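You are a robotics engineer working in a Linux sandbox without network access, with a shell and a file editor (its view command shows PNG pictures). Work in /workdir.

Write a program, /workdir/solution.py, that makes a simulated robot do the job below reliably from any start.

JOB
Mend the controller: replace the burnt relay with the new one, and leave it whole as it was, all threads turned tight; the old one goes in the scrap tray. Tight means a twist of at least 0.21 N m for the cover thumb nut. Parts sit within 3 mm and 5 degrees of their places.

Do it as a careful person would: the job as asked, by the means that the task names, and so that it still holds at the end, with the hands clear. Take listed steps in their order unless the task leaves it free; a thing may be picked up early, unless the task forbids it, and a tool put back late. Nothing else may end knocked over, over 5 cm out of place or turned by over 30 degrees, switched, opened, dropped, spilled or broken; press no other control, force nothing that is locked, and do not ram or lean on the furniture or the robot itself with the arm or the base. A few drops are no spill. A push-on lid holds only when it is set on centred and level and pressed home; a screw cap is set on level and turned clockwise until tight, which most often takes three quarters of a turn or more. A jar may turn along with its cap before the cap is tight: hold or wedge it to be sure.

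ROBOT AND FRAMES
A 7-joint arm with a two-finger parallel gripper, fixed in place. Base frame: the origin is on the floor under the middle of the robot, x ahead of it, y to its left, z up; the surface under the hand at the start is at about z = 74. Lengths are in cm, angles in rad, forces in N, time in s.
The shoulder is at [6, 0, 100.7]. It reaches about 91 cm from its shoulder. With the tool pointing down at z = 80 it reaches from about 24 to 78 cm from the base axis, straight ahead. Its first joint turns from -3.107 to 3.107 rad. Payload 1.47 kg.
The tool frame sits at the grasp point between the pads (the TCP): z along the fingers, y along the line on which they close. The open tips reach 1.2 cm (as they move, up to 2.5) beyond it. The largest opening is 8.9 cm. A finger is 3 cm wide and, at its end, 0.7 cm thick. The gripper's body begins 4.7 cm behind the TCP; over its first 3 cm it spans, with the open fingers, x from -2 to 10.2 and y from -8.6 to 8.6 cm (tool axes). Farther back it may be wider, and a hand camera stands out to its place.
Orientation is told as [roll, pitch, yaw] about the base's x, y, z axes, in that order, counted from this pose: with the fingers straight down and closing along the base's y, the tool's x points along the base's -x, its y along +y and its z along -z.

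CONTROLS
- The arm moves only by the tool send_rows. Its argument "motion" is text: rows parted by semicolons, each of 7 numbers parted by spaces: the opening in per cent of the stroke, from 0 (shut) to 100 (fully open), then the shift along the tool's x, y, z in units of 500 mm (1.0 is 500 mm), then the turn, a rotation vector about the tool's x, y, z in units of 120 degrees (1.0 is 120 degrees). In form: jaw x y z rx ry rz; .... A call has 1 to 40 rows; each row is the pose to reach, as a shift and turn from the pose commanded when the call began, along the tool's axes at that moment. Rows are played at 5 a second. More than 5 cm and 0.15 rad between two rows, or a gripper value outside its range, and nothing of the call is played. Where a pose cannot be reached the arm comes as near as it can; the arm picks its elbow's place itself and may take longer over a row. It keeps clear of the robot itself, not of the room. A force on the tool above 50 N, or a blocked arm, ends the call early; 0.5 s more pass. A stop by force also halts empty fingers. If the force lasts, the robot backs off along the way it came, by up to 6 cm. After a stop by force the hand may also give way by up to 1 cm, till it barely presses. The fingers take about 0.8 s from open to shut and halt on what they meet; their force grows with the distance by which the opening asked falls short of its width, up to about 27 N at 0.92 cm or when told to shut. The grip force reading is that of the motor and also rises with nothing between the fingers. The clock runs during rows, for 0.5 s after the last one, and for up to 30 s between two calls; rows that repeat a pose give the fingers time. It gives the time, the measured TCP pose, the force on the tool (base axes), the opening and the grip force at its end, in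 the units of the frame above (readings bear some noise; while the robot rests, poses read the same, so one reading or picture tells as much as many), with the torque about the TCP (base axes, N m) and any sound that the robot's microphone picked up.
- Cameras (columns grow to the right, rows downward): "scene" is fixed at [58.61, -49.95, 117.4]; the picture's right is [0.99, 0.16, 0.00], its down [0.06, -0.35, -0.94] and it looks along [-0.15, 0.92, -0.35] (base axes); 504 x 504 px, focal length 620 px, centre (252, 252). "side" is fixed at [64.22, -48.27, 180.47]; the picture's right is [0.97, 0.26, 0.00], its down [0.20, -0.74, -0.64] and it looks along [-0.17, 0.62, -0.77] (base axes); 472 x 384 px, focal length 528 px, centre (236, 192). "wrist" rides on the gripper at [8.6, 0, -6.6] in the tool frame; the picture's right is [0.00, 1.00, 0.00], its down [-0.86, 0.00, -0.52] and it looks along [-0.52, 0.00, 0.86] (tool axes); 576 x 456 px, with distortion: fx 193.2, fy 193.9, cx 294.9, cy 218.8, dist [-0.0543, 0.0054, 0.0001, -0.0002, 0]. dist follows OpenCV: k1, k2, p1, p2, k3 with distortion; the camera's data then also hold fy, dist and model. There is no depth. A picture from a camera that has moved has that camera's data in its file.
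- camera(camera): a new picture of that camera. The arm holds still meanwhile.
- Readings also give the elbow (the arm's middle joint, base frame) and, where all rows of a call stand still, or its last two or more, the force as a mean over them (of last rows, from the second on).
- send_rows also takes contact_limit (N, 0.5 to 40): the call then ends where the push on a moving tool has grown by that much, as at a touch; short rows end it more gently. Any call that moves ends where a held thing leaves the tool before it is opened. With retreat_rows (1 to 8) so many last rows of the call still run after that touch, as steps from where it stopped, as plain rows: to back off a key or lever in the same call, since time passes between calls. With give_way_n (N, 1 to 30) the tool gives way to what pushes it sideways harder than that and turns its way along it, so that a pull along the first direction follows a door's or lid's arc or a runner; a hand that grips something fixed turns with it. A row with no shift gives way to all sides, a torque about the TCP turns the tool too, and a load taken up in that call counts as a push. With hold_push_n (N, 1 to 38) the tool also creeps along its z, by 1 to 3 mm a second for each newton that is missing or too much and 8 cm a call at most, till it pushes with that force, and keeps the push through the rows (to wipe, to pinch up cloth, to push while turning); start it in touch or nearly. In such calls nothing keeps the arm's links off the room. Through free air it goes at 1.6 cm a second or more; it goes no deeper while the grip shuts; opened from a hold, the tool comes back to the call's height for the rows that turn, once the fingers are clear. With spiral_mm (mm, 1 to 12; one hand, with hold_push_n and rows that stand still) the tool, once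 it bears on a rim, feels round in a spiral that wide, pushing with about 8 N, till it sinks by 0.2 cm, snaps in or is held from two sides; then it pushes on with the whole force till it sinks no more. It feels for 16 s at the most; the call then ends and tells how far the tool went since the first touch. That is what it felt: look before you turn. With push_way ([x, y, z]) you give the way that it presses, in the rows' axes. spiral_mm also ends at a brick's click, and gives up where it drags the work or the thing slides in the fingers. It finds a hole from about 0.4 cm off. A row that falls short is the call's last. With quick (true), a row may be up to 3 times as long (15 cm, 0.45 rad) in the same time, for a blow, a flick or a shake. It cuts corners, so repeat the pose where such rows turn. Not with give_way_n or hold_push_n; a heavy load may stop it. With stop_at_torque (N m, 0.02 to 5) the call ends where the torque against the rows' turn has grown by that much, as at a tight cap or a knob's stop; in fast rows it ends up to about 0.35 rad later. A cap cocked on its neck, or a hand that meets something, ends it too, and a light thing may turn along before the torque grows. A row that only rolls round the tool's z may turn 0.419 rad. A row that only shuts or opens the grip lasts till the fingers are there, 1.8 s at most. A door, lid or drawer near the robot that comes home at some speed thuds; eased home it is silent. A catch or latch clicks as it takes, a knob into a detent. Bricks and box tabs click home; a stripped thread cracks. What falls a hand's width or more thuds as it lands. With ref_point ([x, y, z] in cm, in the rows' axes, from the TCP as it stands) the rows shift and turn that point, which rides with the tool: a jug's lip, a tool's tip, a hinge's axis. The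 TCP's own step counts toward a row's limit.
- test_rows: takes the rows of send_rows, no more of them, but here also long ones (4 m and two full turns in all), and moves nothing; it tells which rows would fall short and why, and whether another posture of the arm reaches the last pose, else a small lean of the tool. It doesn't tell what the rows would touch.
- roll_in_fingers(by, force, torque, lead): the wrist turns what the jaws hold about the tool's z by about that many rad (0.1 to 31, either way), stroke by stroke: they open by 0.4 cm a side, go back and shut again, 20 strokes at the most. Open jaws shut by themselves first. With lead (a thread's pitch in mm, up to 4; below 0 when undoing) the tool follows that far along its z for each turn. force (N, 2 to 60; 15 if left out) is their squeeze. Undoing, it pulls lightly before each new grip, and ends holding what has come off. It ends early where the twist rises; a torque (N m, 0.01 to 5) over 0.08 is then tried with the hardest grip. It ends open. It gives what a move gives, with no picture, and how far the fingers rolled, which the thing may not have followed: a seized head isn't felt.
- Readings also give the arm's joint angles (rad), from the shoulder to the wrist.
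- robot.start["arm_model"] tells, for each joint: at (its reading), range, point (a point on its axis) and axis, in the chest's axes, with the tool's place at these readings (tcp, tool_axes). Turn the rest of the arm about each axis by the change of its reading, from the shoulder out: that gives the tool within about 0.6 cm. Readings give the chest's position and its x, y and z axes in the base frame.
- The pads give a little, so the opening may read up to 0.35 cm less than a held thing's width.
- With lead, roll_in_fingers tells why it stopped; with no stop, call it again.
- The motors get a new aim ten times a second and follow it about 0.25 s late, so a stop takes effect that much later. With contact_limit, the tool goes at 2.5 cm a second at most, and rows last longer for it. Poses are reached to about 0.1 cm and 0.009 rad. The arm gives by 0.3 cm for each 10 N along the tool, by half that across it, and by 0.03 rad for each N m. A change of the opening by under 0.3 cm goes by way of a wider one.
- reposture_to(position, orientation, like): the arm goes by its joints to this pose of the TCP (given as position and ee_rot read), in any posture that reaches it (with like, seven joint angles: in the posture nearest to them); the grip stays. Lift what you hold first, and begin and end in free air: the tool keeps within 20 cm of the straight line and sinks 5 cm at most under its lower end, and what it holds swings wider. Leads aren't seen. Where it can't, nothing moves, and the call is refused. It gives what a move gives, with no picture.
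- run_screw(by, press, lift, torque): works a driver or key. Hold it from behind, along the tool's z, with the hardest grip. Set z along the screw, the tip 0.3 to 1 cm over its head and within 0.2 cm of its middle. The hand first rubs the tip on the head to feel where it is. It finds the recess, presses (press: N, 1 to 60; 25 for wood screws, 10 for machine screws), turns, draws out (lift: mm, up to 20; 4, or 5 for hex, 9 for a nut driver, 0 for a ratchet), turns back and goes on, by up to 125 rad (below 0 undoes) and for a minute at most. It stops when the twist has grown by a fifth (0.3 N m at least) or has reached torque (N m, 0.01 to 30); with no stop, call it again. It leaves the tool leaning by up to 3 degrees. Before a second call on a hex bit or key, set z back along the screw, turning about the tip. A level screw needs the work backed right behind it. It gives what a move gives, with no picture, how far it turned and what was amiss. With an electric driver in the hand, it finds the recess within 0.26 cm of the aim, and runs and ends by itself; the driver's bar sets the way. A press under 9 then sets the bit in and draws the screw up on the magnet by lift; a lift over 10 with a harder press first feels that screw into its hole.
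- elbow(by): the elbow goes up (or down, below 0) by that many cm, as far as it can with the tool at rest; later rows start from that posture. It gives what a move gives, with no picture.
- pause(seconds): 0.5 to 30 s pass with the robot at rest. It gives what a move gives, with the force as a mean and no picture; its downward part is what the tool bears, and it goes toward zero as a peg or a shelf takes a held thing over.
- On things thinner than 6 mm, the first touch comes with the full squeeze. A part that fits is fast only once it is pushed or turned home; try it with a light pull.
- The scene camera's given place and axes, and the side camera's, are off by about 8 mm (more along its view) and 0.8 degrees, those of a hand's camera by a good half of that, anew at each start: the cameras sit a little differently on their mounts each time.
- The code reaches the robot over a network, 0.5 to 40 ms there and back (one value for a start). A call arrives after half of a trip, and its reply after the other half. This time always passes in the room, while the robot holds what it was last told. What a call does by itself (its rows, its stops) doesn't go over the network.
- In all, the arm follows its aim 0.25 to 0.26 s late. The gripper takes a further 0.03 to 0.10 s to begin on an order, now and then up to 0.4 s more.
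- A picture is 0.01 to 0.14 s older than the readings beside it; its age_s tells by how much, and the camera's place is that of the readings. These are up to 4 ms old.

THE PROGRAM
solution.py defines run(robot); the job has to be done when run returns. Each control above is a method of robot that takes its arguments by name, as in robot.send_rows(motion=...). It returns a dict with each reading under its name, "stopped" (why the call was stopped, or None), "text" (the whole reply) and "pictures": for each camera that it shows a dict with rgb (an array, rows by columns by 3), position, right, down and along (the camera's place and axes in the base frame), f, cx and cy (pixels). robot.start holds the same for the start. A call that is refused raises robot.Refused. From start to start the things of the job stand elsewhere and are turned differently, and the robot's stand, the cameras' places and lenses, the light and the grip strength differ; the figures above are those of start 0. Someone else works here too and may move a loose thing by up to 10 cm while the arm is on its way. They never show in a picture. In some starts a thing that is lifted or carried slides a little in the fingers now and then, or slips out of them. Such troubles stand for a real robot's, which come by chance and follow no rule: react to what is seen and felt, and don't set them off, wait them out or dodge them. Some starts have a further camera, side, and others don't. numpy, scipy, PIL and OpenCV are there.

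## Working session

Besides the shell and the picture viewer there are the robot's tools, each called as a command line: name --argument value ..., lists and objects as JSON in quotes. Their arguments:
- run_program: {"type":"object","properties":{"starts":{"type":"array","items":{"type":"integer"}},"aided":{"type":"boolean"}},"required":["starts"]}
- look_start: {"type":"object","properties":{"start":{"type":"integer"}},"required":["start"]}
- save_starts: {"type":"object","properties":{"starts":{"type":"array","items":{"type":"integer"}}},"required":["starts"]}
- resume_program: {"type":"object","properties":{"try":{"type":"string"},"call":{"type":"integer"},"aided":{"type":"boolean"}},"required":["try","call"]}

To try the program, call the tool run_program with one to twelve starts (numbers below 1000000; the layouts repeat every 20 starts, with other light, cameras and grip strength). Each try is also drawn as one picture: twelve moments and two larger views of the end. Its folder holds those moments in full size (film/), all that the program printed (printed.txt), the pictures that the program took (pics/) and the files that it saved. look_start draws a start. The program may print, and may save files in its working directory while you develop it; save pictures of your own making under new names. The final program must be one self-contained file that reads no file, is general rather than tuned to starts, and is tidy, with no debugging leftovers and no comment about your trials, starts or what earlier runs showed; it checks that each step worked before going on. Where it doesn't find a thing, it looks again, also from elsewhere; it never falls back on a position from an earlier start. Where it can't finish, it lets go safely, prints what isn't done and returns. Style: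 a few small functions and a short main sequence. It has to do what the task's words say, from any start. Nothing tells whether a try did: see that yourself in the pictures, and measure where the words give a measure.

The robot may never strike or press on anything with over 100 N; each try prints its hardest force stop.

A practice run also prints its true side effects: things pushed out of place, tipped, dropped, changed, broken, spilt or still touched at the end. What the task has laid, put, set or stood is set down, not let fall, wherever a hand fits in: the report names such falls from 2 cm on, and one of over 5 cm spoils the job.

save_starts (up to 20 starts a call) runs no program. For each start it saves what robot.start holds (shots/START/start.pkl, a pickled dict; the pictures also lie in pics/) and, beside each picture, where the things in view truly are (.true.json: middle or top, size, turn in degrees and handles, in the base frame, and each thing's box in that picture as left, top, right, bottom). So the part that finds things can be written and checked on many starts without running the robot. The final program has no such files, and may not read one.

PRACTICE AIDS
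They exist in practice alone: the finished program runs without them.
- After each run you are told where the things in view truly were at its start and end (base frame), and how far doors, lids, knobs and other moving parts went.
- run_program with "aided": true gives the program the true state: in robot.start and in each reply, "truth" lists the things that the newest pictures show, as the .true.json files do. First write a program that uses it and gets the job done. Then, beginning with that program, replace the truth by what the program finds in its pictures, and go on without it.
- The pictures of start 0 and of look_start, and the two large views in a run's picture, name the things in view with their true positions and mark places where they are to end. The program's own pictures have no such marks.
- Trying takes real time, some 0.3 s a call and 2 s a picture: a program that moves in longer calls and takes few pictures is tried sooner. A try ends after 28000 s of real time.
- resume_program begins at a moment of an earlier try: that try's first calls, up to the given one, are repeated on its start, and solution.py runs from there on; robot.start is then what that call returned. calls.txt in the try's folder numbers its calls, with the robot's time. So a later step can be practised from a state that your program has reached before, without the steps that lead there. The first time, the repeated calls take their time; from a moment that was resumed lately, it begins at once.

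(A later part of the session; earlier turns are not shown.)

View /tmp/m.png

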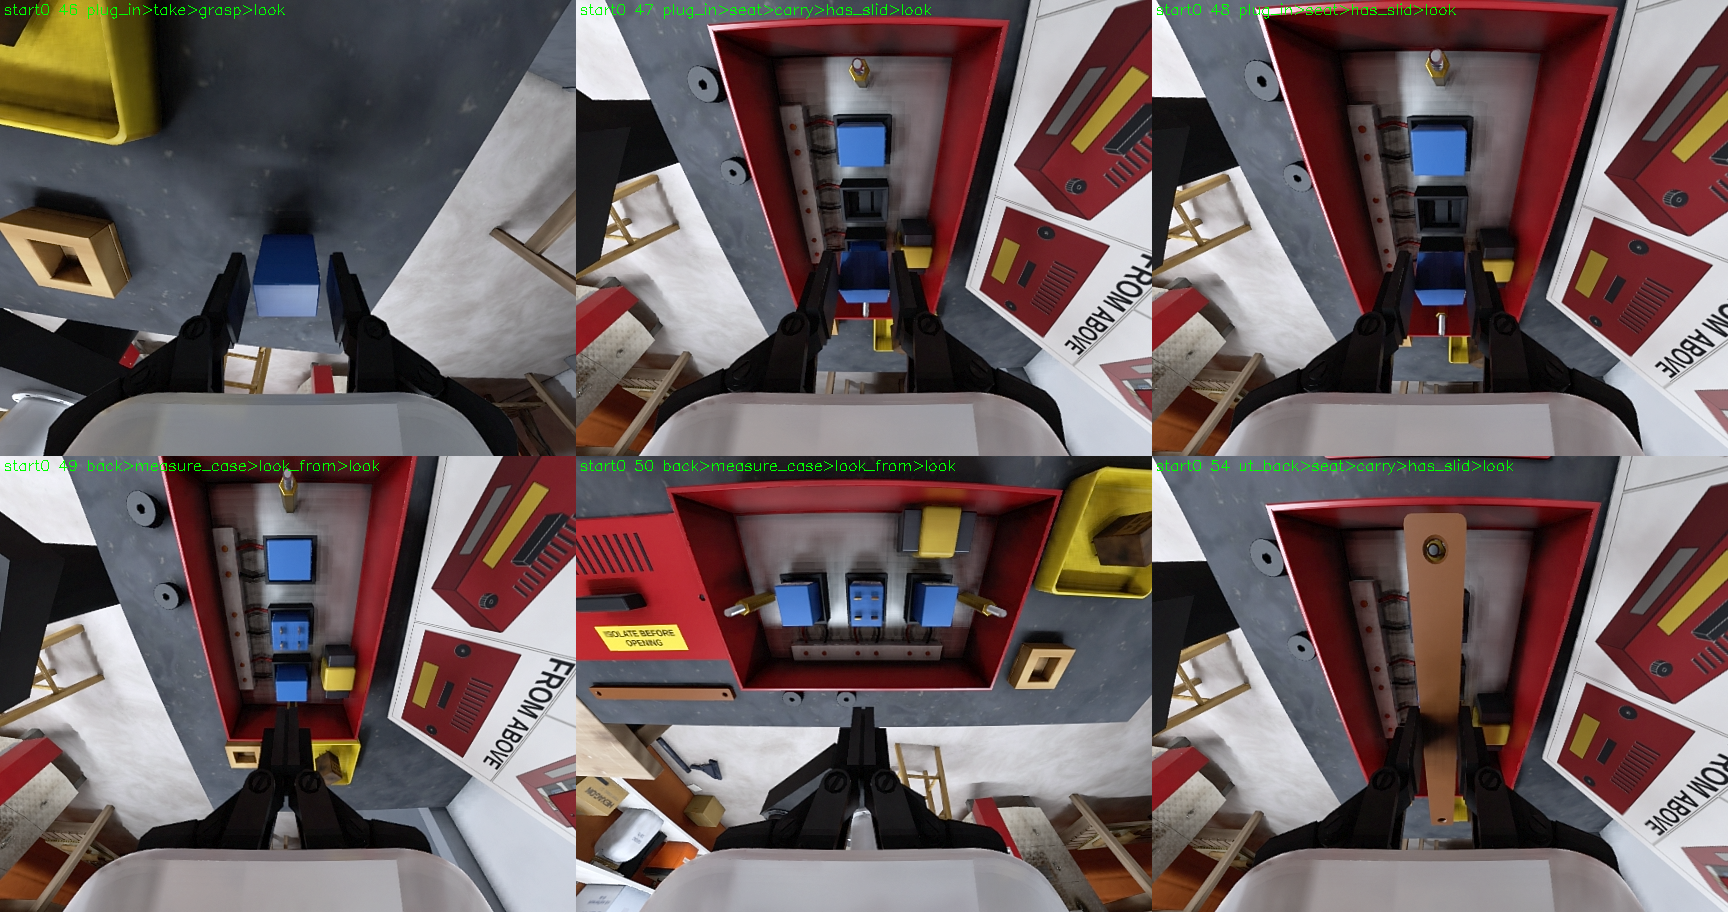

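```bash
cd /workdir/runs/017_start1; sed -n '310,650p' trace.txt | grep -v "settle\|test_rows\|PIC\|>look>travel\|let_go\|None none" | sed 's/ F \[.*Mz [-0-9.]*//; s/ q \[[^]]*\]//; s/ cpu.*//' | cut -c1-190
```

```text
  429.0    take>grasp>move  {'contact_limit': 4} [35.73 -7.81  5.   -0.   -0.   -2.46] w 4.98 
  432.7    take>grasp>fingers   [35.76 -7.67  5.14  0.    0.01 -2.47] w 3.4 
  432.7 * grasp new relay held [-0.01  0.   -5.14 -0.   -0.    0.  ]
  434.8    take>lift>rise>move  {'contact_limit': 30} [35.76 -7.7   7.67  0.    0.01 -2.47] w 3.4 
  436.6    seat>carry>travel>rise>move   [35.7  -7.62 14.65  0.    0.01 -2.47] w 3.4 
  440.5    seat>carry>travel>move   [-0.13 -0.04 14.6   0.   -0.   -3.14] w 3.4 
  440.5 * has_slid False [0.73 0.76] new relay held [-0.01  0.   -5.14 -0.   -0.    0.  ] ERR [ 0.07 -0.04 -0.04] yaw 0.1 tilt 0/0
  443.6    seat>lower>move  {'contact_limit': 4} [-0.01 -0.09 10.27  0.02 -0.01 -3.14] w 0.03 ['stopped in row 9: the held thing left the tool; the commanded pose is now the measured one']
  443.6 !! lower it slipped out of the fingers
  443.6 !! Trouble: it slipped out of the fingers
  449.7    rise>move   [ 0.16  0.08 21.05  0.02 -0.01 -3.14] w 1.4 
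  450.6     elbow {'by': 20} [ 0.16  0.08 21.03  0.02 -0.01 -3.14] w 1.4 ['out of reach, approached as far as the arm can: row 1']
  460.1 * measure_case ERR [ 0.05 -0.02  0.03] yaw -0.08
  471.6 * spot new relay [-13.58   1.74   0.74   0.39   1.78   0.02] ERR [-5.    1.36 -3.67] yaw -55.8 tilt 104/0
  498.6 * spot new relay [ 0.34 -1.87 -3.21 -0.02 -0.15 -1.59] ERR [ 0.12 -1.79 -5.03] yaw 88.5 tilt 8/65
  508.4 * spot new relay [ 0.09 -2.11  3.24  0.   -1.69 -2.65] ERR [ 0.06 -0.03 -0.01] yaw 0.2 tilt 65/65
  508.4 * find new relay [ 0.09 -2.11  3.24  0.   -1.69 -2.65] ERR [ 0.06 -0.03 -0.01] yaw 0.2 tilt 65/65
  508.4 * free_place new relay [  7. -15.   0.   0.   0.  -0.]
  518.1 * spot new relay [ 0.04 -2.1   3.65 -0.01  1.71  2.63] ERR [0.02 0.   0.36] yaw -0.2 tilt 66/65
  529.2 * spot new relay [ 0.02 -2.11  3.24 -0.01 -1.68 -2.65] ERR [ 0.01 -0.04  0.  ] yaw -0.0 tilt 65/65
  529.2 * find new relay [ 0.02 -2.11  3.24 -0.01 -1.68 -2.65] ERR [ 0.01 -0.04  0.  ] yaw -0.0 tilt 65/65
  537.2    stand_up>take>grasp>travel>move   [-0.11  0.14 11.98 -0.01  0.01 -1.56] w 4.3 
  544.7    stand_up>take>grasp>move  {'contact_limit': 4} [ 0.25 -0.07  6.98 -0.    0.01 -1.57] w 4.3 
  547.1    stand_up>take>grasp>fingers   [ 0.08  0.12  6.9  -0.01  0.   -1.57] w 2.79 
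  547.1 * grasp new relay held [ 2.21  0.   -3.67  0.87 -0.87 -1.39]
  549.3    stand_up>take>lift>rise>move  {'contact_limit': 30} [ 0.05  0.19  9.44 -0.01  0.   -1.57] w 2.79 
  549.3 * free_place new relay [  7. -15.   0.   0.   0.  -0.]
  550.9    stand_up>lay_aside>put>carry>travel>rise>move   [ 0.01  0.24 14.44 -0.01  0.   -1.57] w 2.79 
  555.8    stand_up>lay_aside>put>carry>travel>move   [  7.41 -15.37  14.32   0.41  -0.18   2.33] w 2.79 
  555.8 * has_slid False [0.79 0.8 ] new relay held [ 2.21  0.   -3.67  0.87 -0.87 -1.39] ERR [-0.01  0.04 -0.03] yaw 0.0 tilt 85/85
  560.2    stand_up>lay_aside>put>lower>move  {'contact_limit': 4} [  7.24 -15.36   7.06   0.41  -0.17   2.33] w 2.79 
  564.6    stand_up>lay_aside>put>lower>rise>move  {'contact_limit': 3.5} [  7.26 -15.34   4.28   0.41  -0.17   2.33] w 2.79 ['stopped in row 14: the force on the tool changed by as much as 
  564.6 * lower 0.0
  571.3    unwind elbow {'by': 20} [  7.15 -15.4   12.45   0.41  -0.17   2.33] w 4.21 ['out of reach, approached as far as the arm can: row 1']
  574.7 * spot new relay [  4.96 -13.     1.78   1.48   0.6    0.62] ERR [0.04 0.02 0.09] yaw -0.2 tilt 90/90
  574.7 * find new relay [  4.96 -13.     1.78   1.48   0.6    0.62] ERR [0.04 0.02 0.09] yaw -0.2 tilt 90/90
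  574.7 * free_place new relay [  7. -15.   0.   0.   0.  -0.]
  583.8 * spot new relay [  4.96 -13.02   1.78   1.48   0.61   0.62] ERR [0.04 0.01 0.09] yaw -0.1 tilt 90/90
  583.8 * find new relay [  4.96 -13.02   1.78   1.48   0.61   0.62] ERR [0.04 0.01 0.09] yaw -0.1 tilt 90/90
  587.4    stand_up>take>grasp>travel>move   [  6.69 -14.68  12.12  -0.    -0.01   2.35] w 4.26 
  598.5    stand_up>take>grasp>move  {'contact_limit': 4} [  6.74 -14.84   3.53  -0.01  -0.01   2.36] w 4.26 
  601.0    stand_up>take>grasp>fingers   [  6.69 -14.8    3.64  -0.01  -0.01   2.36] w 2.8 
  601.0 * grasp new relay held [ 2.48  0.   -1.85  1.21 -1.21 -1.21]
  603.2    stand_up>take>lift>rise>move  {'contact_limit': 30} [  6.74 -14.68   6.16  -0.01  -0.01   2.36] w 2.8 
  605.0    stand_up>put>carry>travel>rise>move   [  6.7  -14.81  13.22  -0.01  -0.01   2.36] w 2.8 
  609.7    stand_up>put>carry>travel>move   [  7.09 -14.82  13.1   -0.     0.    -1.25] w 0.01 ['heard: thud', 'stopped in row 20: the held thing left the tool; the commanded pose is now the
  609.7 !! Trouble: it slipped out of the fingers
  615.4    rise>move   [  7.17 -14.94  21.18  -0.     0.    -1.25] w 1.43 
  616.3     elbow {'by': 20} [  7.17 -14.94  21.16  -0.     0.    -1.25] w 1.43 ['out of reach, approached as far as the arm can: row 1']
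  622.4 * measure_case ERR [ 0.04 -0.01  0.03] yaw -0.09
  624.1 * spot new relay [  6.2  -17.57   1.67   0.39   2.01   2.01] ERR [-0.05  0.03 -0.03] yaw -0.2 tilt 90/90
  631.5    find>inspect>look>unwind elbow {'by': 20} [ 15.58 -13.35  12.1   -0.     0.     1.18] w 5.0 ['out of reach, approached as far as the arm can: row 1']
  633.9    find>inspect>look>unwind>rise>move   [ 15.58 -13.4   32.92  -0.     0.     1.18] w 5.0 
  637.7    find>inspect>look>unwind reposture_to {'position': [np.float64(33.657755136842496), np.float64(28.327928797297183), np.float64(107.03405317340463)], 'orientation': [0, 0, np.float
  643.4 * spot new relay [  6.29 -17.61   1.67   0.38   2.02   2.02] ERR [ 0.01  0.   -0.03] yaw 0.5 tilt 90/90
  643.4 * find new relay [  6.29 -17.61   1.67   0.38   2.02   2.02] ERR [ 0.01  0.   -0.03] yaw 0.5 tilt 90/90
  643.4 * free_place new relay [  7. -15.   0.   0.   0.  -0.]
  650.6 * spot new relay [  6.21 -17.56   1.67   0.4    2.01   2.01] ERR [-0.04  0.03 -0.03] yaw -0.3 tilt 90/90
  655.0 * spot new relay [  6.29 -17.6    1.67   0.38   2.02   2.02] ERR [ 0.    0.01 -0.03] yaw 0.4 tilt 90/90
  655.0 * find new relay [  6.29 -17.6    1.67   0.38   2.02   2.02] ERR [ 0.    0.01 -0.03] yaw 0.4 tilt 90/90
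  658.8    stand_up>take>grasp>travel>move   [  7.16 -15.37  11.97  -0.    -0.    -1.94] w 4.31 
  665.4    stand_up>take>grasp>move  {'contact_limit': 4} [  7.03 -15.38   3.36   0.01  -0.    -1.95] w 4.31 
  668.0    stand_up>take>grasp>fingers   [  7.16 -15.32   3.37   0.     0.    -1.95] w 2.78 
  668.0 * grasp new relay held [ 2.45 -0.   -1.69  1.21 -1.21 -1.21]
  670.1    stand_up>take>lift>rise>move  {'contact_limit': 30} [  7.32 -15.11   5.87   0.     0.    -1.95] w 2.78 
  671.9    stand_up>put>carry>travel>rise>move   [  7.28 -15.09  13.05   0.     0.    -1.95] w 2.78 
  674.7    stand_up>put>carry>travel>move   [  7.35 -15.25  12.98   0.     0.    -0.55] w 0.0 ['heard: thud', 'stopped in row 12: the held thing left the tool; the commanded pose is now the 
  674.7 !! Trouble: it slipped out of the fingers
  680.4    rise>move   [  7.41 -15.21  21.13   0.     0.    -0.55] w 1.41 
  681.3     elbow {'by': 20} [  7.42 -15.2   21.1    0.     0.    -0.55] w 1.41 ['out of reach, approached as far as the arm can: row 1']
  686.6 * measure_case ERR [ 0.04 -0.02  0.03] yaw -0.10
  688.2 * spot new relay [  8.47 -17.56   1.67   0.44  -1.98  -1.98] ERR [ 0.    0.04 -0.03] yaw 0.0 tilt 90/90
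  695.4    find>inspect>look>unwind elbow {'by': 20} [ -1.02 -13.97  12.08  -0.    -0.     2.01] w 5.0 ['out of reach, approached as far as the arm can: row 1']
  696.9 * spot new relay [  8.52 -17.59   1.67   0.44  -1.98  -1.98] ERR [ 0.05  0.02 -0.03] yaw -0.0 tilt 90/90
  696.9 * find new relay [  8.52 -17.59   1.67   0.44  -1.98  -1.98] ERR [ 0.05  0.02 -0.03] yaw -0.0 tilt 90/90
  696.9 * free_place new relay [  7. -15.   0.   0.   0.   0.]
  703.3 * spot new relay [  8.46 -17.56   1.67   0.44  -1.98  -1.98] ERR [-0.02  0.04 -0.03] yaw 0.2 tilt 90/90
  711.1 * spot new relay [  8.52 -17.61   1.67   0.43  -1.98  -1.98] ERR [ 0.07  0.01 -0.03] yaw -0.4 tilt 90/90
  711.1 * find new relay [  8.52 -17.61   1.67   0.43  -1.98  -1.98] ERR [ 0.07  0.01 -0.03] yaw -0.4 tilt 90/90
  714.2    stand_up>take>grasp>travel>move   [  7.51 -15.26  12.01  -0.     0.     2.  ] w 4.3 
  720.8    stand_up>take>grasp>move  {'contact_limit': 4} [  7.44 -15.23   3.37   0.     0.     2.  ] w 4.3 
  727.9    stand_up>take>grasp>fingers   [  7.48 -15.35   3.44   0.     0.     2.  ] w 2.8 
  727.9 * grasp new relay held [-2.48 -0.   -1.77  1.21  1.21  1.21]
  730.0    stand_up>take>lift>rise>move  {'contact_limit': 30} [  7.38 -15.28   5.98   0.     0.     2.  ] w 2.8 
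  731.8    stand_up>put>carry>travel>rise>move   [  7.52 -15.3   13.29   0.     0.     2.  ] w 2.8 
  734.6    stand_up>put>carry>travel>move   [  7.36 -14.99  12.8    0.     0.    -3.14] w 2.8 
  734.6 * has_slid False [0.72 0.74] new relay held [-2.48 -0.   -1.77  1.21  1.21  1.21] ERR [ 0.   -0.    0.03] yaw 0.2 tilt 90/90
  738.7    stand_up>put>lower>move  {'contact_limit': 4} [  7.44 -15.02   6.15  -0.    -0.     3.14] w 2.8 
  741.8    stand_up>put>lower>rise>move  {'contact_limit': 3.5} [  7.34 -14.95   3.47  -0.    -0.     3.14] w 2.8 ['stopped in row 13: the force on the tool changed by as much as was asked; 
  741.8 * lower 0.03
  751.1 * spot new relay [  9.93 -14.93   1.67   1.21  -1.21  -1.21] ERR [ 0.09  0.07 -0.03] yaw -0.4 tilt 90/90
  751.1 * find new relay [  9.93 -14.93   1.67   1.21  -1.21  -1.21] ERR [ 0.09  0.07 -0.03] yaw -0.4 tilt 90/90
  755.4    stand_up>take>grasp>travel>move   [  5.04 -15.01  12.37  -1.45  -0.     2.79] w 4.29 
  760.3    stand_up>take>grasp>move  {'contact_limit': 4} [  5.41 -14.77   5.35  -1.45   0.01   2.78] w 4.29 ['stopped in row 14: the force on the tool changed by as much as was asked; the c
  760.3 !! grasp something is in the way of the new relay
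  760.3 !! Trouble: something is in the way of the new relay
  767.4    rise>move   [  5.31 -14.96  21.02  -1.45   0.01   2.78] w 4.29 
  768.3     elbow {'by': 20} [  5.31 -14.96  21.    -1.45   0.01   2.78] w 4.29 ['out of reach, approached as far as the arm can: row 1']
  770.3    rise>move   [  5.44 -14.81  33.09  -1.45   0.01   2.78] w 4.29 
  773.4     reposture_to {'position': [np.float64(33.65348345779025), np.float64(28.317300192015022), np.float64(107.03405317340463)], 'orientation': [0, 0, np.float64(-2.4420906620354437)],
  780.1 * measure_case ERR [ 0.05 -0.02  0.03] yaw -0.06
  784.2 * spot new relay [  9.88 -14.94   1.67   1.21  -1.2   -1.2 ] ERR [ 0.06  0.05 -0.03] yaw 0.3 tilt 90/90
  784.2 * find new relay [  9.88 -14.94   1.67   1.21  -1.2   -1.2 ] ERR [ 0.06  0.05 -0.03] yaw 0.3 tilt 90/90
  784.2 * free_place new relay [  7. -15.   0.   0.   0.  -0.]
  790.1 * spot new relay [  9.89 -14.96   1.67   1.21  -1.21  -1.21] ERR [ 0.07  0.04 -0.03] yaw 0.1 tilt 90/90
  790.1 * find new relay [  9.89 -14.96   1.67   1.21  -1.21  -1.21] ERR [ 0.07  0.04 -0.03] yaw 0.1 tilt 90/90
  794.1    stand_up>take>grasp>travel>move   [  7.47 -14.96  11.98   0.     0.    -1.57] w 6.62 
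  801.9    stand_up>take>grasp>move  {'contact_limit': 4} [  7.52 -15.12   3.39   0.     0.    -1.57] w 6.62 
  805.0    stand_up>take>grasp>fingers   [  7.46 -14.98   3.53  -0.    -0.    -1.57] w 4.99 
  805.0 * grasp new relay held [-0.02  2.49 -1.86  1.57  0.   -0.  ]
  807.2    stand_up>take>lift>rise>move  {'contact_limit': 30} [  7.47 -14.92   5.84  -0.    -0.    -1.57] w 4.99 
  809.0    stand_up>put>carry>travel>rise>move   [  7.4  -15.08  13.21  -0.    -0.    -1.57] w 4.99 
  810.1    stand_up>put>carry>travel>move   [  7.46 -14.98  13.08  -0.    -0.    -1.57] w 4.99 
  810.1 * has_slid False [0.68 0.68] new relay held [-0.02  2.49 -1.86  1.57  0.   -0.  ] ERR [-0.02  0.04 -0.08] yaw 0.1 tilt 90/90
  814.3    stand_up>put>lower>move  {'contact_limit': 4} [  7.42 -14.84   6.35  -0.    -0.    -1.58] w 4.99 
  821.0    stand_up>put>lower>rise>move  {'contact_limit': 3.5} [  7.46 -15.08   3.49  -0.    -0.    -1.57] w 4.99 ['stopped in row 14: the force on the tool changed by as much as was asked;
  821.0 * lower -0.04
  832.4 * spot new relay [ 10.02 -15.01   1.67   1.21  -1.21  -1.21] ERR [-0.01  0.06 -0.03] yaw 0.1 tilt 90/90
  832.4 * find new relay [ 10.02 -15.01   1.67   1.21  -1.21  -1.21] ERR [-0.01  0.06 -0.03] yaw 0.1 tilt 90/90
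  837.1    stand_up>take>grasp>travel>move   [  5.42 -15.19  12.19   1.45   0.01  -2.79] w 4.32 
  843.7    stand_up>take>grasp>move  {'contact_limit': 4} [  5.3  -15.12   3.54   1.45   0.    -2.78] w 4.32 ['stopped in row 17: the force on the tool changed by as much as was asked; the c
  844.9    stand_up>take>grasp>rise>move   [  5.25 -15.12   3.62   1.45  -0.    -2.78] w 4.32 
  849.7    stand_up>take>grasp>fingers   [  5.38 -14.95   3.69  -1.45  -0.01   2.79] w 2.8 
  849.7 * grasp new relay held [-1.02  0.   -4.95  0.48  0.48  1.52]
  851.9    stand_up>take>lift>rise>move  {'contact_limit': 30} [  5.3  -14.87   6.16  -1.45  -0.01   2.79] w 2.8 
  853.8    stand_up>put>carry>travel>rise>move   [  5.23 -14.82  15.24  -1.44  -0.     2.79] w 0.0 
  853.8 !! Trouble: it slipped out of the fingers
  859.3    rise>move   [  5.39 -14.84  20.75  -1.44  -0.     2.79] w 1.38 
  860.5     elbow {'by': 20} [  5.41 -14.84  20.74  -1.45  -0.     2.79] w 1.38 ['out of reach, approached as far as the arm can: row 1']
  862.4    rise>move   [  5.28 -15.1   33.34  -1.44  -0.     2.79] w 1.38 
  865.3     reposture_to {'position': [np.float64(33.67383396184601), np.float64(28.31635251206177), np.float64(107.03405317340463)], 'orientation': [0, 0, np.float64(-2.4424049449796117)], 
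  872.1 * measure_case ERR [ 0.04 -0.03  0.03] yaw -0.04
  874.1 * spot new relay [ -2.37 -11.05   4.97   3.14  -0.07  -0.  ] ERR [-0.    0.06 -0.03] yaw 1.4 tilt 180/180
  879.4 * spot new relay [ -2.35 -11.07   4.97   3.14  -0.12  -0.  ] ERR [ 0.02  0.04 -0.03] yaw -0.3 tilt 180/180
  879.4 * find new relay [ -2.35 -11.07   4.97   3.14  -0.12  -0.  ] ERR [ 0.02  0.04 -0.03] yaw -0.3 tilt 180/180
  879.4 * free_place new relay [  7. -15.   0.   0.   0.  -0.]
  888.7 * spot new relay [ -2.37 -11.06   4.97   3.14  -0.13  -0.  ] ERR [ 0.    0.05 -0.03] yaw -0.9 tilt 180/180
  893.1 * spot new relay [ -2.35 -11.07   4.97   3.14  -0.12  -0.  ] ERR [ 0.02  0.04 -0.03] yaw -0.5 tilt 180/180
  893.1 * find new relay [ -2.35 -11.07   4.97   3.14  -0.12  -0.  ] ERR [ 0.02  0.04 -0.03] yaw -0.5 tilt 180/180
  901.7    stand_up>take>grasp>travel>move   [ -2.37 -11.17  12.03  -0.     0.    -1.65] w 4.29 
  907.7    stand_up>take>grasp>move  {'contact_limit': 4} [ -2.42 -11.01   5.08  -0.01   0.    -1.65] w 4.29 
  908.8 !! grasp the new relay has moved
  908.8 !! Trouble: the new relay has moved
  916.2    rise>move   [ -2.43 -11.19  21.07  -0.    -0.    -1.65] w 4.29 
  916.2 ===== FAILED
```

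```bash
cd /workdir/dev; cat slips.py; ls ../runs | sed 's/_start.*//' | uniq -c; cd ../runs; for r in 0*; do if [ -f $r/trace.txt ]; then n=$(grep -c "lift>rise" $r/trace.txt); s=$(grep -c "!! .*slipped out" $r/trace.txt); t=$(grep -c "!! Trouble.*slipped out" $r/trace.txt); i=$(grep -c "INJECTED" $r/trace.txt); echo -n "$r lifts $n slips $t inj $i | "; fi; done | fold -w 200
```

```text
import glob,re,sys
n=0
for f in sorted(glob.glob('/workdir/runs/01[2-9]_*/trace.txt')+glob.glob('/workdir/runs/0[2-9][0-9]_*/trace.txt')):
    lines=open(f).read().split('\n'); step=''; tl=None; held=False; inj=False; prev=0
    for l in lines:
        if '=====' in l and 'OK' not in l: step=l.split('=====')[1].split('ERR')[0]
        if 'INJECTED' in l: inj=True
        m=re.match(r'\s*([\d.]+)\s+(\S+).*?\[([-\d. ]+)\] F.* w ([\d.]+) q',l)
        if not m: continue
        t,who,p,w=float(m[1]),m[2],[float(x) for x in m[3].split()],float(m[4])
        if 'lift' in who and not held: held=True; tl=prev; p0=pp; inj=False; n+=1
        if held and 'fingers' in who: held=False
        if held and w<.5:
            held=False
            if not inj: print(f[14:-10],step.strip(),who[-22:],'t %.1f-%.1f'%(prev-tl,t-tl),'from',[round(x) for x in p0[:3]],'seen at',[round(x) for x in p[:3]],re.findall(r'row (\d+)',l)[:1])
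        prev,pp=t,p
print(n,'lifts')
      1 002
      1 003
      1 004
      1 005
      1 006
      4 007
      4 008
     12 009
      2 010
      2 011
      3 012
     12 013
      4 014
     12 015
     12 016
     12 017
012_start1 lifts 10 slips 0 inj 0 | 012_start11 lifts 10 slips 0 inj 0 | 012_start18 lifts 9 slips 0 inj 0 | 013_start0 lifts 11 slips 0 inj 0 | 013_start13 lifts 10 slips 0 inj 0 | 013_start16 lifts 
5 slips 0 inj 0 | 013_start18 lifts 12 slips 0 inj 0 | 013_start2 lifts 10 slips 0 inj 0 | 013_start3 lifts 10 slips 0 inj 0 | 013_start4 lifts 10 slips 0 inj 0 | 013_start5 lifts 10 slips 0 inj 0 | 0
13_start6 lifts 10 slips 0 inj 0 | 013_start7 lifts 10 slips 0 inj 0 | 013_start8 lifts 4 slips 0 inj 0 | 013_start9 lifts 10 slips 0 inj 0 | 014_start10 lifts 1 slips 0 inj 1 | 014_start12 lifts 1 sl
ips 0 inj 1 | 014_start18 lifts 7 slips 0 inj 2 | 014_start8 lifts 9 slips 0 inj 2 | 015_start1 lifts 11 slips 0 inj 0 | 015_start10 lifts 10 slips 0 inj 0 | 015_start12 lifts 12 slips 0 inj 0 | 015_s
tart14 lifts 10 slips 0 inj 0 | 015_start15 lifts 10 slips 0 inj 0 | 015_start16 lifts 11 slips 0 inj 0 | 015_start17 lifts 5 slips 0 inj 0 | 015_start18 lifts 12 slips 0 inj 0 | 015_start19 lifts 12 
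slips 0 inj 0 | 015_start5 lifts 10 slips 0 inj 0 | 015_start6 lifts 11 slips 0 inj 0 | 015_start8 lifts 10 slips 0 inj 0 | 016_start0 lifts 8 slips 0 inj 4 | 016_start11 lifts 6 slips 0 inj 2 | 016_s
tart13 lifts 8 slips 0 inj 4 | 016_start14 lifts 5 slips 0 inj 1 | 016_start15 lifts 5 slips 0 inj 1 | 016_start17 lifts 10 slips 0 inj 4 | 016_start2 lifts 5 slips 0 inj 1 | 016_start3 lifts 11 slips
 0 inj 5 | 016_start4 lifts 6 slips 0 inj 2 | 016_start5 lifts 5 slips 0 inj 1 | 016_start7 lifts 6 slips 0 inj 2 | 016_start9 lifts 5 slips 0 inj 1 | 017_start0 lifts 9 slips 2 inj 0 | 017_start1 lif
ts 12 slips 4 inj 0 | 017_start16 lifts 6 slips 1 inj 0 | 017_start17 lifts 10 slips 0 inj 0 | 017_start18 lifts 12 slips 0 inj 0 | 017_start19 lifts 4 slips 1 inj 0 | 017_start2 lifts 10 slips 0 inj 
0 | 017_start3 lifts 12 slips 2 inj 0 | 017_start4 lifts 11 slips 0 inj 0 | 017_start5 lifts 11 slips 1 inj 0 | 017_start6 lifts 10 slips 0 inj 0 | 017_start7 lifts 10 slips 0 inj 0 | 
```

```bash
cd /workdir/runs/017_start19; sed -n '232,290p' trace.txt | grep -v "settle\|test_rows\|>look>travel\|let_go\|None none" | sed 's/ Mz [-0-9.]*//; s/ q \[[^]]*\]//; s/ cpu.*//' | cut -c1-200;  cd ../017_start16; echo; sed -n '335,450p' trace.txt | grep -v "settle\|test_rows\|>look>travel\|let_go\|None none\|PIC.*look_from" | sed 's/ Mz [-0-9.]*//; s/ q \[[^]]*\]//; s/ cpu.*//' | cut -c1-200
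```

```text
  350.1    take>grasp>fingers   [-1.49 -0.02  9.    0.01 -0.   -0.  ] F [1.2, 0.3, -0.3] w 2.19 
  350.1 * grasp keeper bar held [ 1.48 -0.   -2.71 -0.    0.   -0.  ]
  352.2    take>lift>rise>move  {'contact_limit': 30} [-1.5  -0.01 11.56  0.   -0.   -0.  ] F [0.0, -0.5, -1.1] w 2.19 
  352.2 * free_place keeper bar [-32.  -13.5   0.    0.    0.   -0. ]
  353.4    lay_aside>put>carry>travel>rise>move   [-1.6  -0.05 12.26  0.   -0.   -0.  ] F [-0.5, -0.1, 0.0] w 2.19 
  355.5    lay_aside>put>carry>travel>move   [-16.32  -6.21  12.36   0.    -0.01  -0.  ] F [-0.8, 0.4, -0.3] w 0.0 ['stopped in row 8: the held thing left the tool; the commanded pose is now the measu
  355.5 !! Trouble: it slipped out of the fingers
  361.2    rise>move   [-15.87  -6.2   21.07   0.    -0.01  -0.01] F [0.8, 0.9, -0.5] w 1.4 
  362.1     elbow {'by': 20} [-15.87  -6.2   21.06   0.    -0.01  -0.01] F [0.5, -0.9, 0.5] w 1.4 ['out of reach, approached as far as the arm can: row 1']
  363.8    rise>move   [-16.    -6.09  32.89   0.    -0.01  -0.01] F [-0.2, -0.1, -0.3] w 1.4 
  366.0     reposture_to {'position': [np.float64(40.63990143294731), np.float64(28.236352841855094), np.float64(106.9659202009333)], 'orientation': [0, 0, np.float64(-2.5343693144066783)], 'like': [n
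  367.7    PIC 30 take_off>take>grasp>find>look_from>look
  367.7 * spot keeper bar [-6.28 -3.21  5.77 -0.28  0.43 -0.02] ERR [0.19 0.1  0.71] yaw -1.2 tilt 30/21
  376.5    PIC 31 take_off>take>grasp>find>inspect>look
  378.2    PIC 32 take_off>take>grasp>find>inspect>look
  378.2 * spot keeper bar [-6.5  -3.15  4.93  0.16  0.36 -0.1 ] ERR [-0.06 -0.01 -0.1 ] yaw -0.3 tilt 23/21
  378.2 * find keeper bar [-6.5  -3.15  4.93  0.16  0.36 -0.1 ] ERR [-0.06 -0.01 -0.1 ] yaw -0.3 tilt 23/21
  386.4    take>grasp>travel>move   [-10.8   -3.34  14.15   0.01   0.37  -0.07] F [-0.2, 1.0, 0.6] w 3.8 
  389.0    take>grasp>move  {'contact_limit': 4} [-10.83  -3.22  10.09   0.02   0.37  -0.07] F [0.2, -1.1, 0.3] w 3.8 ['stopped in row 9: the force on the tool changed by as much as was asked; the com
  390.2    take>grasp>rise>move   [-10.82  -3.21  10.22   0.02   0.37  -0.07] F [0.1, 0.1, 0.2] w 3.8 
  391.3    PIC 33 take_off>take>grasp>look
  392.8    take>grasp>fingers   [-10.73  -3.36  10.19   0.02   0.37  -0.07] F [0.1, 0.7, 1.0] w 0.0 
  392.8 !! grasp the fingers missed the keeper bar
  392.8 !! Trouble: the fingers missed the keeper bar
  399.8    rise>move   [-10.75  -3.48  21.04   0.02   0.37  -0.07] F [0.2, -0.1, 1.1] w 1.41 
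  400.7     elbow {'by': 20} [-10.75  -3.5   21.02   0.02   0.37  -0.07] F [-0.1, -0.5, -0.9] w 1.41 ['out of reach, approached as far as the arm can: row 1']
  404.4    PIC 34 take_off>take>grasp>find>look_from>look
  404.4 * spot keeper bar [-5.88 -3.07  4.87  0.09  0.41 -0.09] ERR [ 0.29 -0.06 -0.07] yaw 0.6 tilt 24/21
  412.4    PIC 35 take_off>take>grasp>find>inspect>look
  414.0    PIC 36 take_off>take>grasp>find>inspect>look
  414.0 * spot keeper bar [-6.13 -3.03  4.83  0.07  0.36 -0.1 ] ERR [ 0.03 -0.01 -0.09] yaw -0.3 tilt 21/21
  414.0 * find keeper bar [-6.13 -3.03  4.83  0.07  0.36 -0.1 ] ERR [ 0.03 -0.01 -0.09] yaw -0.3 tilt 21/21
  422.4    take>grasp>travel>move   [-6.55 -2.99 14.    0.01  0.36 -0.09] F [-0.7, 0.0, 0.4] w 3.8 
  429.9    take>grasp>move  {'contact_limit': 4} [-6.63 -2.99  9.15  0.01  0.36 -0.09] F [-0.1, -0.1, 0.2] w 3.8 ['stopped in row 11: the force on the tool changed by as much as was asked; the command
  431.1    take>grasp>rise>move   [-6.65 -2.99  9.24  0.01  0.36 -0.09] F [0.1, 0.5, -0.2] w 3.8 
  431.1    PIC 37 take_off>take>grasp>look
  432.5    take>grasp>fingers   [-6.65 -2.99  9.24  0.01  0.36 -0.09] F [-0.2, -0.2, -0.2] w 0.01 
  432.5 !! grasp the fingers missed the keeper bar
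  432.5 !! Trouble: the fingers missed the keeper bar

  477.9    PIC 45 plug_in>take>grasp>look
  479.4    take>grasp>fingers   [36.17  5.49  5.   -0.01 -0.    2.71] F [0.2, 0.1, 0.5] w 3.42 
  479.4 * grasp new relay held [-0.01 -0.   -5.   -0.   -0.01 -0.  ]
  481.6    take>lift>rise>move  {'contact_limit': 30} [36.23  5.48  7.34 -0.01 -0.    2.71] F [0.1, 0.6, -1.3] w 3.42 
  483.4    seat>carry>travel>rise>move   [36.17  5.44 14.7  -0.01 -0.    2.71] F [0.4, -0.1, -0.8] w 3.42 
  487.4    seat>carry>travel>move   [-0.09  0.17 14.6  -0.   -0.    3.14] F [-0.5, -0.2, -0.9] w 3.42 
  487.4    PIC 46 plug_in>seat>carry>has_slid>look
  487.4 * has_slid False [0.62 0.7 ] new relay held [-0.01 -0.   -5.   -0.   -0.01 -0.  ] ERR [ 0.01  0.01 -0.  ] yaw -0.2 tilt 0/0
  491.0    seat>lower>move  {'contact_limit': 4} [-0.01 -0.07  9.34 -0.   -0.   -3.14] F [0.6, -1.1, -1.5] w 3.42 
  498.4    seat>lower>rise>move  {'contact_limit': 3.5} [ 0.02  0.05  6.96 -0.    0.    3.14] F [0.0, -0.5, -1.7] w 3.42 ['stopped in row 11: the force on the tool changed by as much as was asked; the
  498.4 * lower 0.66
  498.4    PIC 47 plug_in>seat>has_slid>look
  498.4 * has_slid True [0.62 0.8 ] new relay held [ 0.22  0.03 -5.1  -0.   -0.04  0.01] ERR [-0.15 -0.   -0.04] yaw 0.3 tilt 2/0
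  501.3    seat>rise>move   [ 0.11 -0.02  9.97  0.    0.    3.13] F [-1.1, -0.3, -1.2] w 3.42 
  502.9    seat>carry>travel>rise>move   [-0.09 -0.02 14.71  0.    0.    3.13] F [-0.8, 0.8, -0.7] w 3.42 
  504.1    seat>carry>travel>move   [-0.03  0.04 14.82 -0.07 -0.    3.13] F [-0.1, 0.2, -0.4] w 0.3 
  504.1 !! Trouble: it slipped out of the fingers
  510.1    rise>move   [ 0.03  0.21 20.86 -0.07 -0.    3.13] F [-0.6, -0.3, 0.1] w 1.66 
  511.0     elbow {'by': 20} [ 0.03  0.21 20.85 -0.07 -0.    3.13] F [0.5, 0.6, 1.0] w 1.66 ['out of reach, approached as far as the arm can: row 1']
  520.5 * measure_case ERR [-0.08  0.03 -0.01] yaw 0.11
  531.7 * spot new relay [ 1.65  0.64  3.38  0.44 -0.94 -0.07] ERR [0.01 0.05 0.14] yaw -0.4 tilt 60/60
  542.4    PIC 56 plug_in>find>look
  564.3    find>look_from>look>unwind elbow {'by': 20} [-16.01 -16.49  21.05   0.     0.    -1.57] F [-0.5, 0.3, -0.1] w 5.02 ['out of reach, approached as far as the arm can: row 1']
  566.0 * spot new relay [ 7.17 -0.4   4.11  2.62  0.18  1.31] ERR [ 2.88 -0.75 -1.15] yaw 18.6 tilt 126/0
  575.7    PIC 62 plug_in>find>look
  599.7 * spot new relay [ 1.6   0.59  3.28 -1.36 -0.67  2.71] ERR [ 0.03 -0.07  0.09] yaw 2.8 tilt 58/60
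  607.9    PIC 71 plug_in>find>look
  617.0 * spot new relay [ 1.09  0.5   4.15  0.5  -0.95 -0.05] ERR [-0.54 -0.22  0.84] yaw -1.3 tilt 62/60
  624.9    PIC 75 plug_in>find>look
  637.5 !! find the new relay is not to be seen
  637.5 !! Trouble: the new relay is not to be seen
  643.1    rise>move   [-27.34  -8.09  23.85   0.     0.    -0.  ] F [0.6, -0.1, 0.6] w 5.02 
  643.9     elbow {'by': 20} [-27.34  -8.09  23.85   0.     0.    -0.  ] F [-0.1, -0.6, 0.6] w 5.02 ['out of reach, approached as far as the arm can: row 1']
```

```bash
cd /workdir/runs/017_start1; grep -n "^  7[56][0-9]\.[0-9]\|^  8[345][0-9]\.[0-9]\|^  90[0-9]" trace.txt | grep -v "spot\|PIC.*find" | cut -c1-420; cd ../017_start18; grep "stand_up>take>grasp>\(move\|settle\|fing\)" trace.txt | cut -c1-300; cd ../017_start3;  sed -n '445,480p;630,680p' trace.txt | grep -v "settle\|>look>travel\|let_go\|None none\|PIC.*look_from" | sed 's/ Mz [-0-9.]*//; s/ cpu.*//' | cut -c1-220 | uniq -c -w 30 | head -60
```

```text
527:  751.1    stand_up>take>grasp>find>inspect>look>travel>move   [  7.57 -14.99  12.    -0.01   0.     3.14] F [-0.1, -0.2, -0.3] Mz 0.01 w 5.01 q [0.38 0.12 0.76 1.29] 
530:  751.1 * find new relay [  9.93 -14.93   1.67   1.21  -1.21  -1.21] ERR [ 0.09  0.07 -0.03] yaw -0.4 tilt 90/90 cpu 2.3
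531:  755.4    stand_up>take>grasp>travel>move   [  5.04 -15.01  12.37  -1.45  -0.     2.79] F [-0.2, -0.4, -0.2] Mz 0.04 w 4.29 q [ 1.12 -1.    1.35  2.62] 
532:  756.6    stand_up>take>grasp>settle   [  5.21 -14.96  12.38  -1.45  -0.     2.79] F [0.4, 1.3, -1.5] Mz 0.03 w 4.29 q [ 1.12 -1.    1.35  2.61] 
533:  760.3    stand_up>take>grasp>move  {'contact_limit': 4} [  5.41 -14.77   5.35  -1.45   0.01   2.78] F [-1.2, 0.6, -0.4] Mz 0.01 w 4.29 q [ 0.95 -1.22  1.46  2.85] ['stopped in row 14: the force on the tool changed by as much as was asked; the commanded po']
534:  760.3 !! grasp something is in the way of the new relay
535:  760.3 !! Trouble: something is in the way of the new relay
536:  761.2    let_go>fingers   [  5.39 -14.77   5.35  -1.45   0.01   2.78] F [-0.4, 0.0, 0.9] Mz 0.02 w 4.29 q [ 0.95 -1.22  1.46  2.85] 
537:  763.4    let_go>rise>move   [  5.38 -14.91   8.52  -1.45   0.01   2.78] F [0.7, 0.4, 0.8] Mz 0.01 w 4.29 q [ 1.03 -1.13  1.43  2.76] 
538:  764.7    let_go>travel>rise>move   [  5.3  -14.89  12.05  -1.45   0.01   2.78] F [-0.7, -0.1, 0.3] Mz 0.01 w 4.29 q [ 1.1  -1.02  1.37  2.63] 
539:  765.8    let_go>travel>move   [  5.42 -14.91  12.34  -1.45   0.01   2.78] F [0.0, -0.4, -0.1] Mz 0.01 w 4.29 q [ 1.1  -1.01  1.36  2.62] 
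540:  767.4    rise>move   [  5.31 -14.96  21.02  -1.45   0.01   2.78] F [0.4, -0.4, -0.2] Mz 0.01 w 4.29 q [ 1.03 -0.69  1.26  2.22] 
541:  768.3     elbow {'by': 20} [  5.31 -14.96  21.    -1.45   0.01   2.78] F [0.4, 0.8, -0.4] Mz 0.02 w 4.29 q [ 0.91 -0.74  1.3   2.26] ['out of reach, approached as far as the arm can: row 1']
586:  830.8    stand_up>take>grasp>find>inspect>look>travel>move   [  2.46 -21.86  12.09  -0.    -0.     3.14] F [0.1, -0.8, 0.3] Mz 0.01 w 4.99 q [0.64 0.46 0.89 1.14] 
588:  832.4    stand_up>take>grasp>find>inspect>look>travel>move   [  7.5  -14.83  12.03   0.     0.     3.14] F [-1.0, -0.4, -0.1] Mz -0.02 w 4.99 q [0.69 0.26 0.78 1.18] 
591:  832.4 * find new relay [ 10.02 -15.01   1.67   1.21  -1.21  -1.21] ERR [-0.01  0.06 -0.03] yaw 0.1 tilt 90/90 cpu 2.7
592:  837.1    stand_up>take>grasp>travel>move   [  5.42 -15.19  12.19   1.45   0.01  -2.79] F [0.0, 0.2, 0.5] Mz -0.03 w 4.32 q [ 1.62 -0.24  0.85  2.02] 
593:  838.2    stand_up>take>grasp>settle   [  5.43 -15.2   12.19   1.45   0.01  -2.79] F [0.9, 1.2, -0.1] Mz -0.02 w 4.32 q [ 1.62 -0.24  0.85  2.02] 
594:  839.3    stand_up>take>grasp>settle   [  5.25 -15.04  12.27   1.45   0.01  -2.79] F [-0.2, -0.3, -0.4] Mz 0.0 w 4.32 q [ 1.62 -0.24  0.85  2.01] 
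595:  843.7    stand_up>take>grasp>move  {'contact_limit': 4} [  5.3  -15.12   3.54   1.45   0.    -2.78] F [-0.8, -1.3, 0.4] Mz 0.07 w 4.32 q [ 1.98 -0.14  0.67  2.11] ['stopped in row 17: the force on the tool changed by as much as was asked; the commanded po']
596:  844.9    stand_up>take>grasp>rise>move   [  5.25 -15.12   3.62   1.45  -0.    -2.78] F [-0.9, -0.3, 0.1] Mz 0.07 w 4.32 q [ 1.98 -0.14  0.68  2.11] 
597:  846.0    stand_up>take>grasp>settle   [  5.26 -15.13   3.63   1.45  -0.    -2.78] F [-1.1, 0.2, -0.3] Mz 0.07 w 4.32 q [ 1.98 -0.14  0.68  2.11] 
598:  847.1    stand_up>take>grasp>settle   [  5.43 -15.09   3.7    1.45   0.01  -2.78] F [-3.4, -0.8, -0.4] Mz 0.25 w 4.32 q [ 1.97 -0.14  0.66  2.11] 
599:  848.2    stand_up>take>grasp>settle   [  5.42 -15.07   3.63  -1.45  -0.02   2.79] F [-3.8, -2.9, 1.6] Mz 0.25 w 4.24 q [ 1.97 -0.14  0.66  2.12] 
600:  848.2    PIC 98 plug_in>stand_up>take>grasp>look
601:  849.7    stand_up>take>grasp>fingers   [  5.38 -14.95   3.69  -1.45  -0.01   2.79] F [0.0, 0.1, -0.2] Mz 0.03 w 2.8 q [ 1.97 -0.13  0.67  2.11] 
602:  849.7 * grasp new relay held [-1.02  0.   -4.95  0.48  0.48  1.52] cpu 2.9
603:  851.9    stand_up>take>lift>rise>move  {'contact_limit': 30} [  5.3  -14.87   6.16  -1.45  -0.01   2.79] F [-0.6, -0.1, -1.1] Mz -0.01 w 2.8 q [ 1.88 -0.16  0.72  2.08] 
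604:  853.8    stand_up>put>carry>travel>rise>move   [  5.23 -14.82  15.24  -1.44  -0.     2.79] F [-1.0, 0.0, 0.7] Mz 0.02 w 0.0 q [ 1.51 -0.3   0.93  2.01] 
605:  853.8 !! Trouble: it slipped out of the fingers
606:  855.0    let_go>fingers   [  5.23 -14.82  15.24  -1.45  -0.01   2.79] F [0.3, 0.7, -0.2] Mz 0.0 w 1.38 q [ 1.51 -0.3   0.93  2.01] 
607:  857.1    let_go>rise>move   [  5.37 -14.82  18.16  -1.45  -0.     2.79] F [0.2, 0.3, 0.6] Mz 0.0 w 1.38 q [ 1.37 -0.4   1.02  2.02] 
608:  858.2    let_go>travel>move   [  5.37 -14.82  18.16  -1.45  -0.     2.79] F [-0.7, -0.4, 0.7] Mz 0.0 w 1.38 q [ 1.38 -0.4   1.02  2.02] 
609:  859.3    rise>move   [  5.39 -14.84  20.75  -1.44  -0.     2.79] F [0.0, 0.3, 0.1] Mz -0.03 w 1.38 q [ 1.26 -0.45  1.09  2.01] 
637:  901.7    stand_up>take>grasp>travel>move   [ -2.37 -11.17  12.03  -0.     0.    -1.65] F [-0.6, -0.3, -0.5] Mz 0.01 w 4.29 q [0.62 0.12 0.76 0.06] 
638:  902.9    stand_up>take>grasp>settle   [ -2.25 -11.06  12.03  -0.     0.    -1.65] F [0.2, -0.2, -0.1] Mz 0.04 w 4.29 q [0.62 0.12 0.76 0.05] 
639:  904.0    stand_up>take>grasp>settle   [ -2.34 -11.08  12.02   0.01  -0.    -1.65] F [1.1, -0.8, -0.4] Mz 0.02 w 4.29 q [0.63 0.11 0.76 0.07] 
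640:  907.7    stand_up>take>grasp>move  {'contact_limit': 4} [ -2.42 -11.01   5.08  -0.01   0.    -1.65] F [0.0, -0.6, -0.7] Mz 0.04 w 4.29 q [ 0.63 -0.09  0.53  0.22] 
641:  908.8    stand_up>take>grasp>settle   [ -2.3  -11.05   5.09  -0.01   0.    -1.65] F [0.1, 0.8, 0.0] Mz -0.01 w 4.29 q [ 0.63 -0.09  0.53  0.22] 
642:  908.8    PIC 107 plug_in>stand_up>take>grasp>look
643:  908.8 !! grasp the new relay has moved
644:  908.8 !! Trouble: the new relay has moved
645:  909.9    let_go>fingers   [ -2.3  -11.05   5.09  -0.01   0.    -1.65] F [0.2, 0.1, -0.2] Mz -0.01 w 4.29 q [ 0.63 -0.09  0.53  0.22] 
  446.4    stand_up>take>grasp>move  {'contact_limit': 4} [16.94 -8.44  3.36  0.    0.    2.5 ] F [0.5, -0.8, 0.1] Mz -0.02 w 4.34 q [ 0.17 -0.12  0.63  1.85] 
  447.5    stand_up>take>grasp>settle   [16.99 -8.49  3.49  0.    0.    2.5 ] F [0.2, 0.4, -0.4] Mz 0.0 w 4.34 q [ 0.17 -0.12  0.63  1.85] 
  449.0    stand_up>take>grasp>fingers   [17.   -8.48  3.48  0.    0.    2.5 ] F [0.1, 0.8, 0.0] Mz -0.02 w 2.8 q [ 0.17 -0.12  0.63  1.85] 
  493.6    stand_up>take>grasp>settle   [  8.33 -16.38  12.3    0.38   0.92  -0.72] F [0.4, -0.8, 0.1] Mz 0.02 w 4.26 q [ 0.02  1.23  1.06 -2.47] 
  494.7    stand_up>take>grasp>settle   [  8.36 -16.29  12.32   0.37   0.91  -0.72] F [0.5, 0.0, 0.4] Mz -0.03 w 4.26 q [ 0.03  1.23  1.05 -2.46] 
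  499.3    stand_up>take>grasp>move  {'contact_limit': 4} [  8.36 -16.25   2.97   0.37   0.91  -0.72] F [0.0, 0.1, 0.3] Mz 0.02 w 4.26 q [ 0.1   1.37  0.95 -2.73] 
  500.8    stand_up>take>grasp>fingers   [  8.36 -16.25   2.99   0.37   0.91  -0.72] F [0.0, 0.3, -0.4] Mz 0.0 w 2.81 q [ 0.1   1.37  0.95 -2.73] 
      1   602.1    PIC 69 screw_on>start_nut>take>grasp>look
      1   603.5    start_nut>take>grasp>fingers   [ -2.88 -13.98   2.8   -0.01   0.     1.05] F [-1.0, 0.7, -0.3] w 2.7 q [ 0.38 -0.08  0.44 -2.33] 
      1   603.5 * grasp right thumb nut held [-0.02  0.   -2.8   0.   -0.    0.7 ]
      1   605.6    start_nut>take>lift>rise>move  {'contact_limit': 30} [ -2.97 -14.02   5.17  -0.01   0.     1.05] F [0.5, -0.2, -0.4] w 2.7 q [ 0.4  -0.01  0.52 -2.38] 
      1   607.5    start_nut>carry>travel>rise>move   [ -2.9  -14.07  14.23  -0.01   0.     1.05] F [0.0, -0.6, 0.3] w 2.7 q [ 0.37  0.12  0.84 -2.48] 
      1   609.4    start_nut>carry>travel>move   [  1.18 -10.22  14.11  -0.01   0.01   0.3 ] F [-0.3, -1.0, -0.1] w 0.0 q [ 0.39  0.07  0.84 -1.82] ['heard: thud', 'stopped in row 7: the held thing left the tool; the commanded p
      1   609.4 !! Trouble: it slipped out of the fingers
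      1   615.0    rise>move   [  1.07 -10.3   21.14  -0.01   0.01   0.3 ] F [0.4, 1.0, -0.5] w 1.38 q [ 0.36  0.1   1.06 -1.85] 
      1   615.9     elbow {'by': 20} [  1.07 -10.3   21.13  -0.01   0.01   0.3 ] F [0.3, -0.4, -0.3] w 1.38 q [ 0.36  0.1   1.06 -1.85] ['out of reach, approached as far as the arm can: row 1']
      1   620.7 * measure_case ERR [-0.1   0.03  0.03] yaw 0.28
      1   624.1 * spot right thumb nut [-2.51 -9.51  1.38  1.38  0.89  0.89] ERR [-0.43  0.68 -0.02] yaw 73.9 tilt 90/90
      1   626.5    PIC 74 screw_on>start_nut>take>grasp>find>inspect>look
      1   628.1    PIC 75 screw_on>start_nut>take>grasp>find>inspect>look
      1   628.1    PIC 76 screw_on>start_nut>take>grasp>find>look
      1   628.1 * spot right thumb nut [22.02 -3.95  1.38  1.57  0.15  0.15] ERR [23.59  5.85 -0.02] yaw 19.0 tilt 90/90
      1   632.6    PIC 77 screw_on>start_nut>take>grasp>find>inspect>look
      1   634.2    PIC 78 screw_on>start_nut>take>grasp>find>inspect>look
      1   634.2    PIC 79 screw_on>start_nut>take>grasp>find>look
     11   730.2    test_rows would fall short: row 4 (row 4: the arm is stretched; short by 6.0 cm and 0.89 rad; no clear posture reaches the last pose from here; it does with the
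      1   730.2 !! find the right thumb nut is out of reach
      1   730.2 !! grasp the right thumb nut is out of reach
      1   730.2 !! Trouble: the right thumb nut is out of reach
      1   736.2    rise>move   [34.52  3.2  24.39  0.   -0.    0.  ] F [0.3, -1.3, 0.5] w 5.65 q [ 0.01 -0.01  1.3  -2.08] 
      1   737.1     elbow {'by': 20} [34.52  3.2  24.39  0.   -0.    0.  ] F [-0.1, -0.2, -0.9] w 5.65 q [ 0.01 -0.01  1.3  -2.08] ['out of reach, approached as far as the arm can: row 1']
      1   743.1 * measure_case ERR [-0.06  0.03  0.03] yaw 0.30
      1   747.1 * spot right thumb nut [-1.24 -9.75  0.   -0.   -0.   -2.65] ERR [ 0.24  0.75 -0.7 ] yaw 36.2 tilt 0/90
      1   752.6    PIC 118 screw_on>start_nut>take>grasp>find>inspect>look
      1   754.1    PIC 119 screw_on>start_nut>take>grasp>find>inspect>look
      1   754.1 * spot right thumb nut [ -1.54 -11.18   1.38   0.15   2.15   2.15] ERR [ 0.03  0.02 -0.02] yaw 0.4 tilt 90/90
      1   754.1 * find right thumb nut [ -1.54 -11.18   1.38   0.15   2.15   2.15] ERR [ 0.03  0.02 -0.02] yaw 0.4 tilt 90/90
      1   757.5    start_nut>take>grasp>travel>move   [ -1.35 -11.39  13.94  -0.01   0.     1.57] F [0.2, 0.2, -0.3] w 5.64 q [ 0.06  0.01  0.82 -2.97] 
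      1   765.0    start_nut>take>grasp>move  {'contact_limit': 4} [ -1.48 -11.46   2.92   0.     0.01   1.57] F [-0.1, -0.1, 0.1] w 5.64 q [ 0.07 -0.01  0.45 -2.96] 
      1   766.1    PIC 120 screw_on>start_nut>take>grasp>look
      1   767.6    start_nut>take>grasp>fingers   [ -1.43 -11.36   2.88   0.    -0.     1.57] F [0.1, 0.3, 1.0] w 2.73 q [ 0.07 -0.02  0.45 -2.95] 
      1   767.6 * grasp right thumb nut held [ 1.57  0.   -1.5  -0.   -1.57 -0.  ]
      1   769.7    start_nut>take>lift>rise>move  {'contact_limit': 30} [ -1.31 -11.32   5.41   0.    -0.     1.57] F [-0.6, 1.0, -0.8] w 2.73 q [ 0.07 -0.01  0.53 -2.96] 
      1   769.7 * free_place right thumb nut [ -3. -14.   0.   0.   0.   0.]
      1   771.6    start_nut>lay_aside>put>carry>travel>rise>move   [ -1.31 -11.28  14.36   0.    -0.     1.57] F [0.2, 0.3, -0.5] w 2.73 q [ 0.08  0.02  0.83 -2.98] 
      1   773.7    start_nut>lay_aside>put>carry>travel>move   [ -3.82 -14.69  14.2   -0.01  -0.     0.79] F [-0.8, 0.0, -0.1] w 0.0 q [ 0.21  0.06  0.84 -2.16] ['heard: thud']
      1   773.7 !! Trouble: it slipped out of the fingers
```

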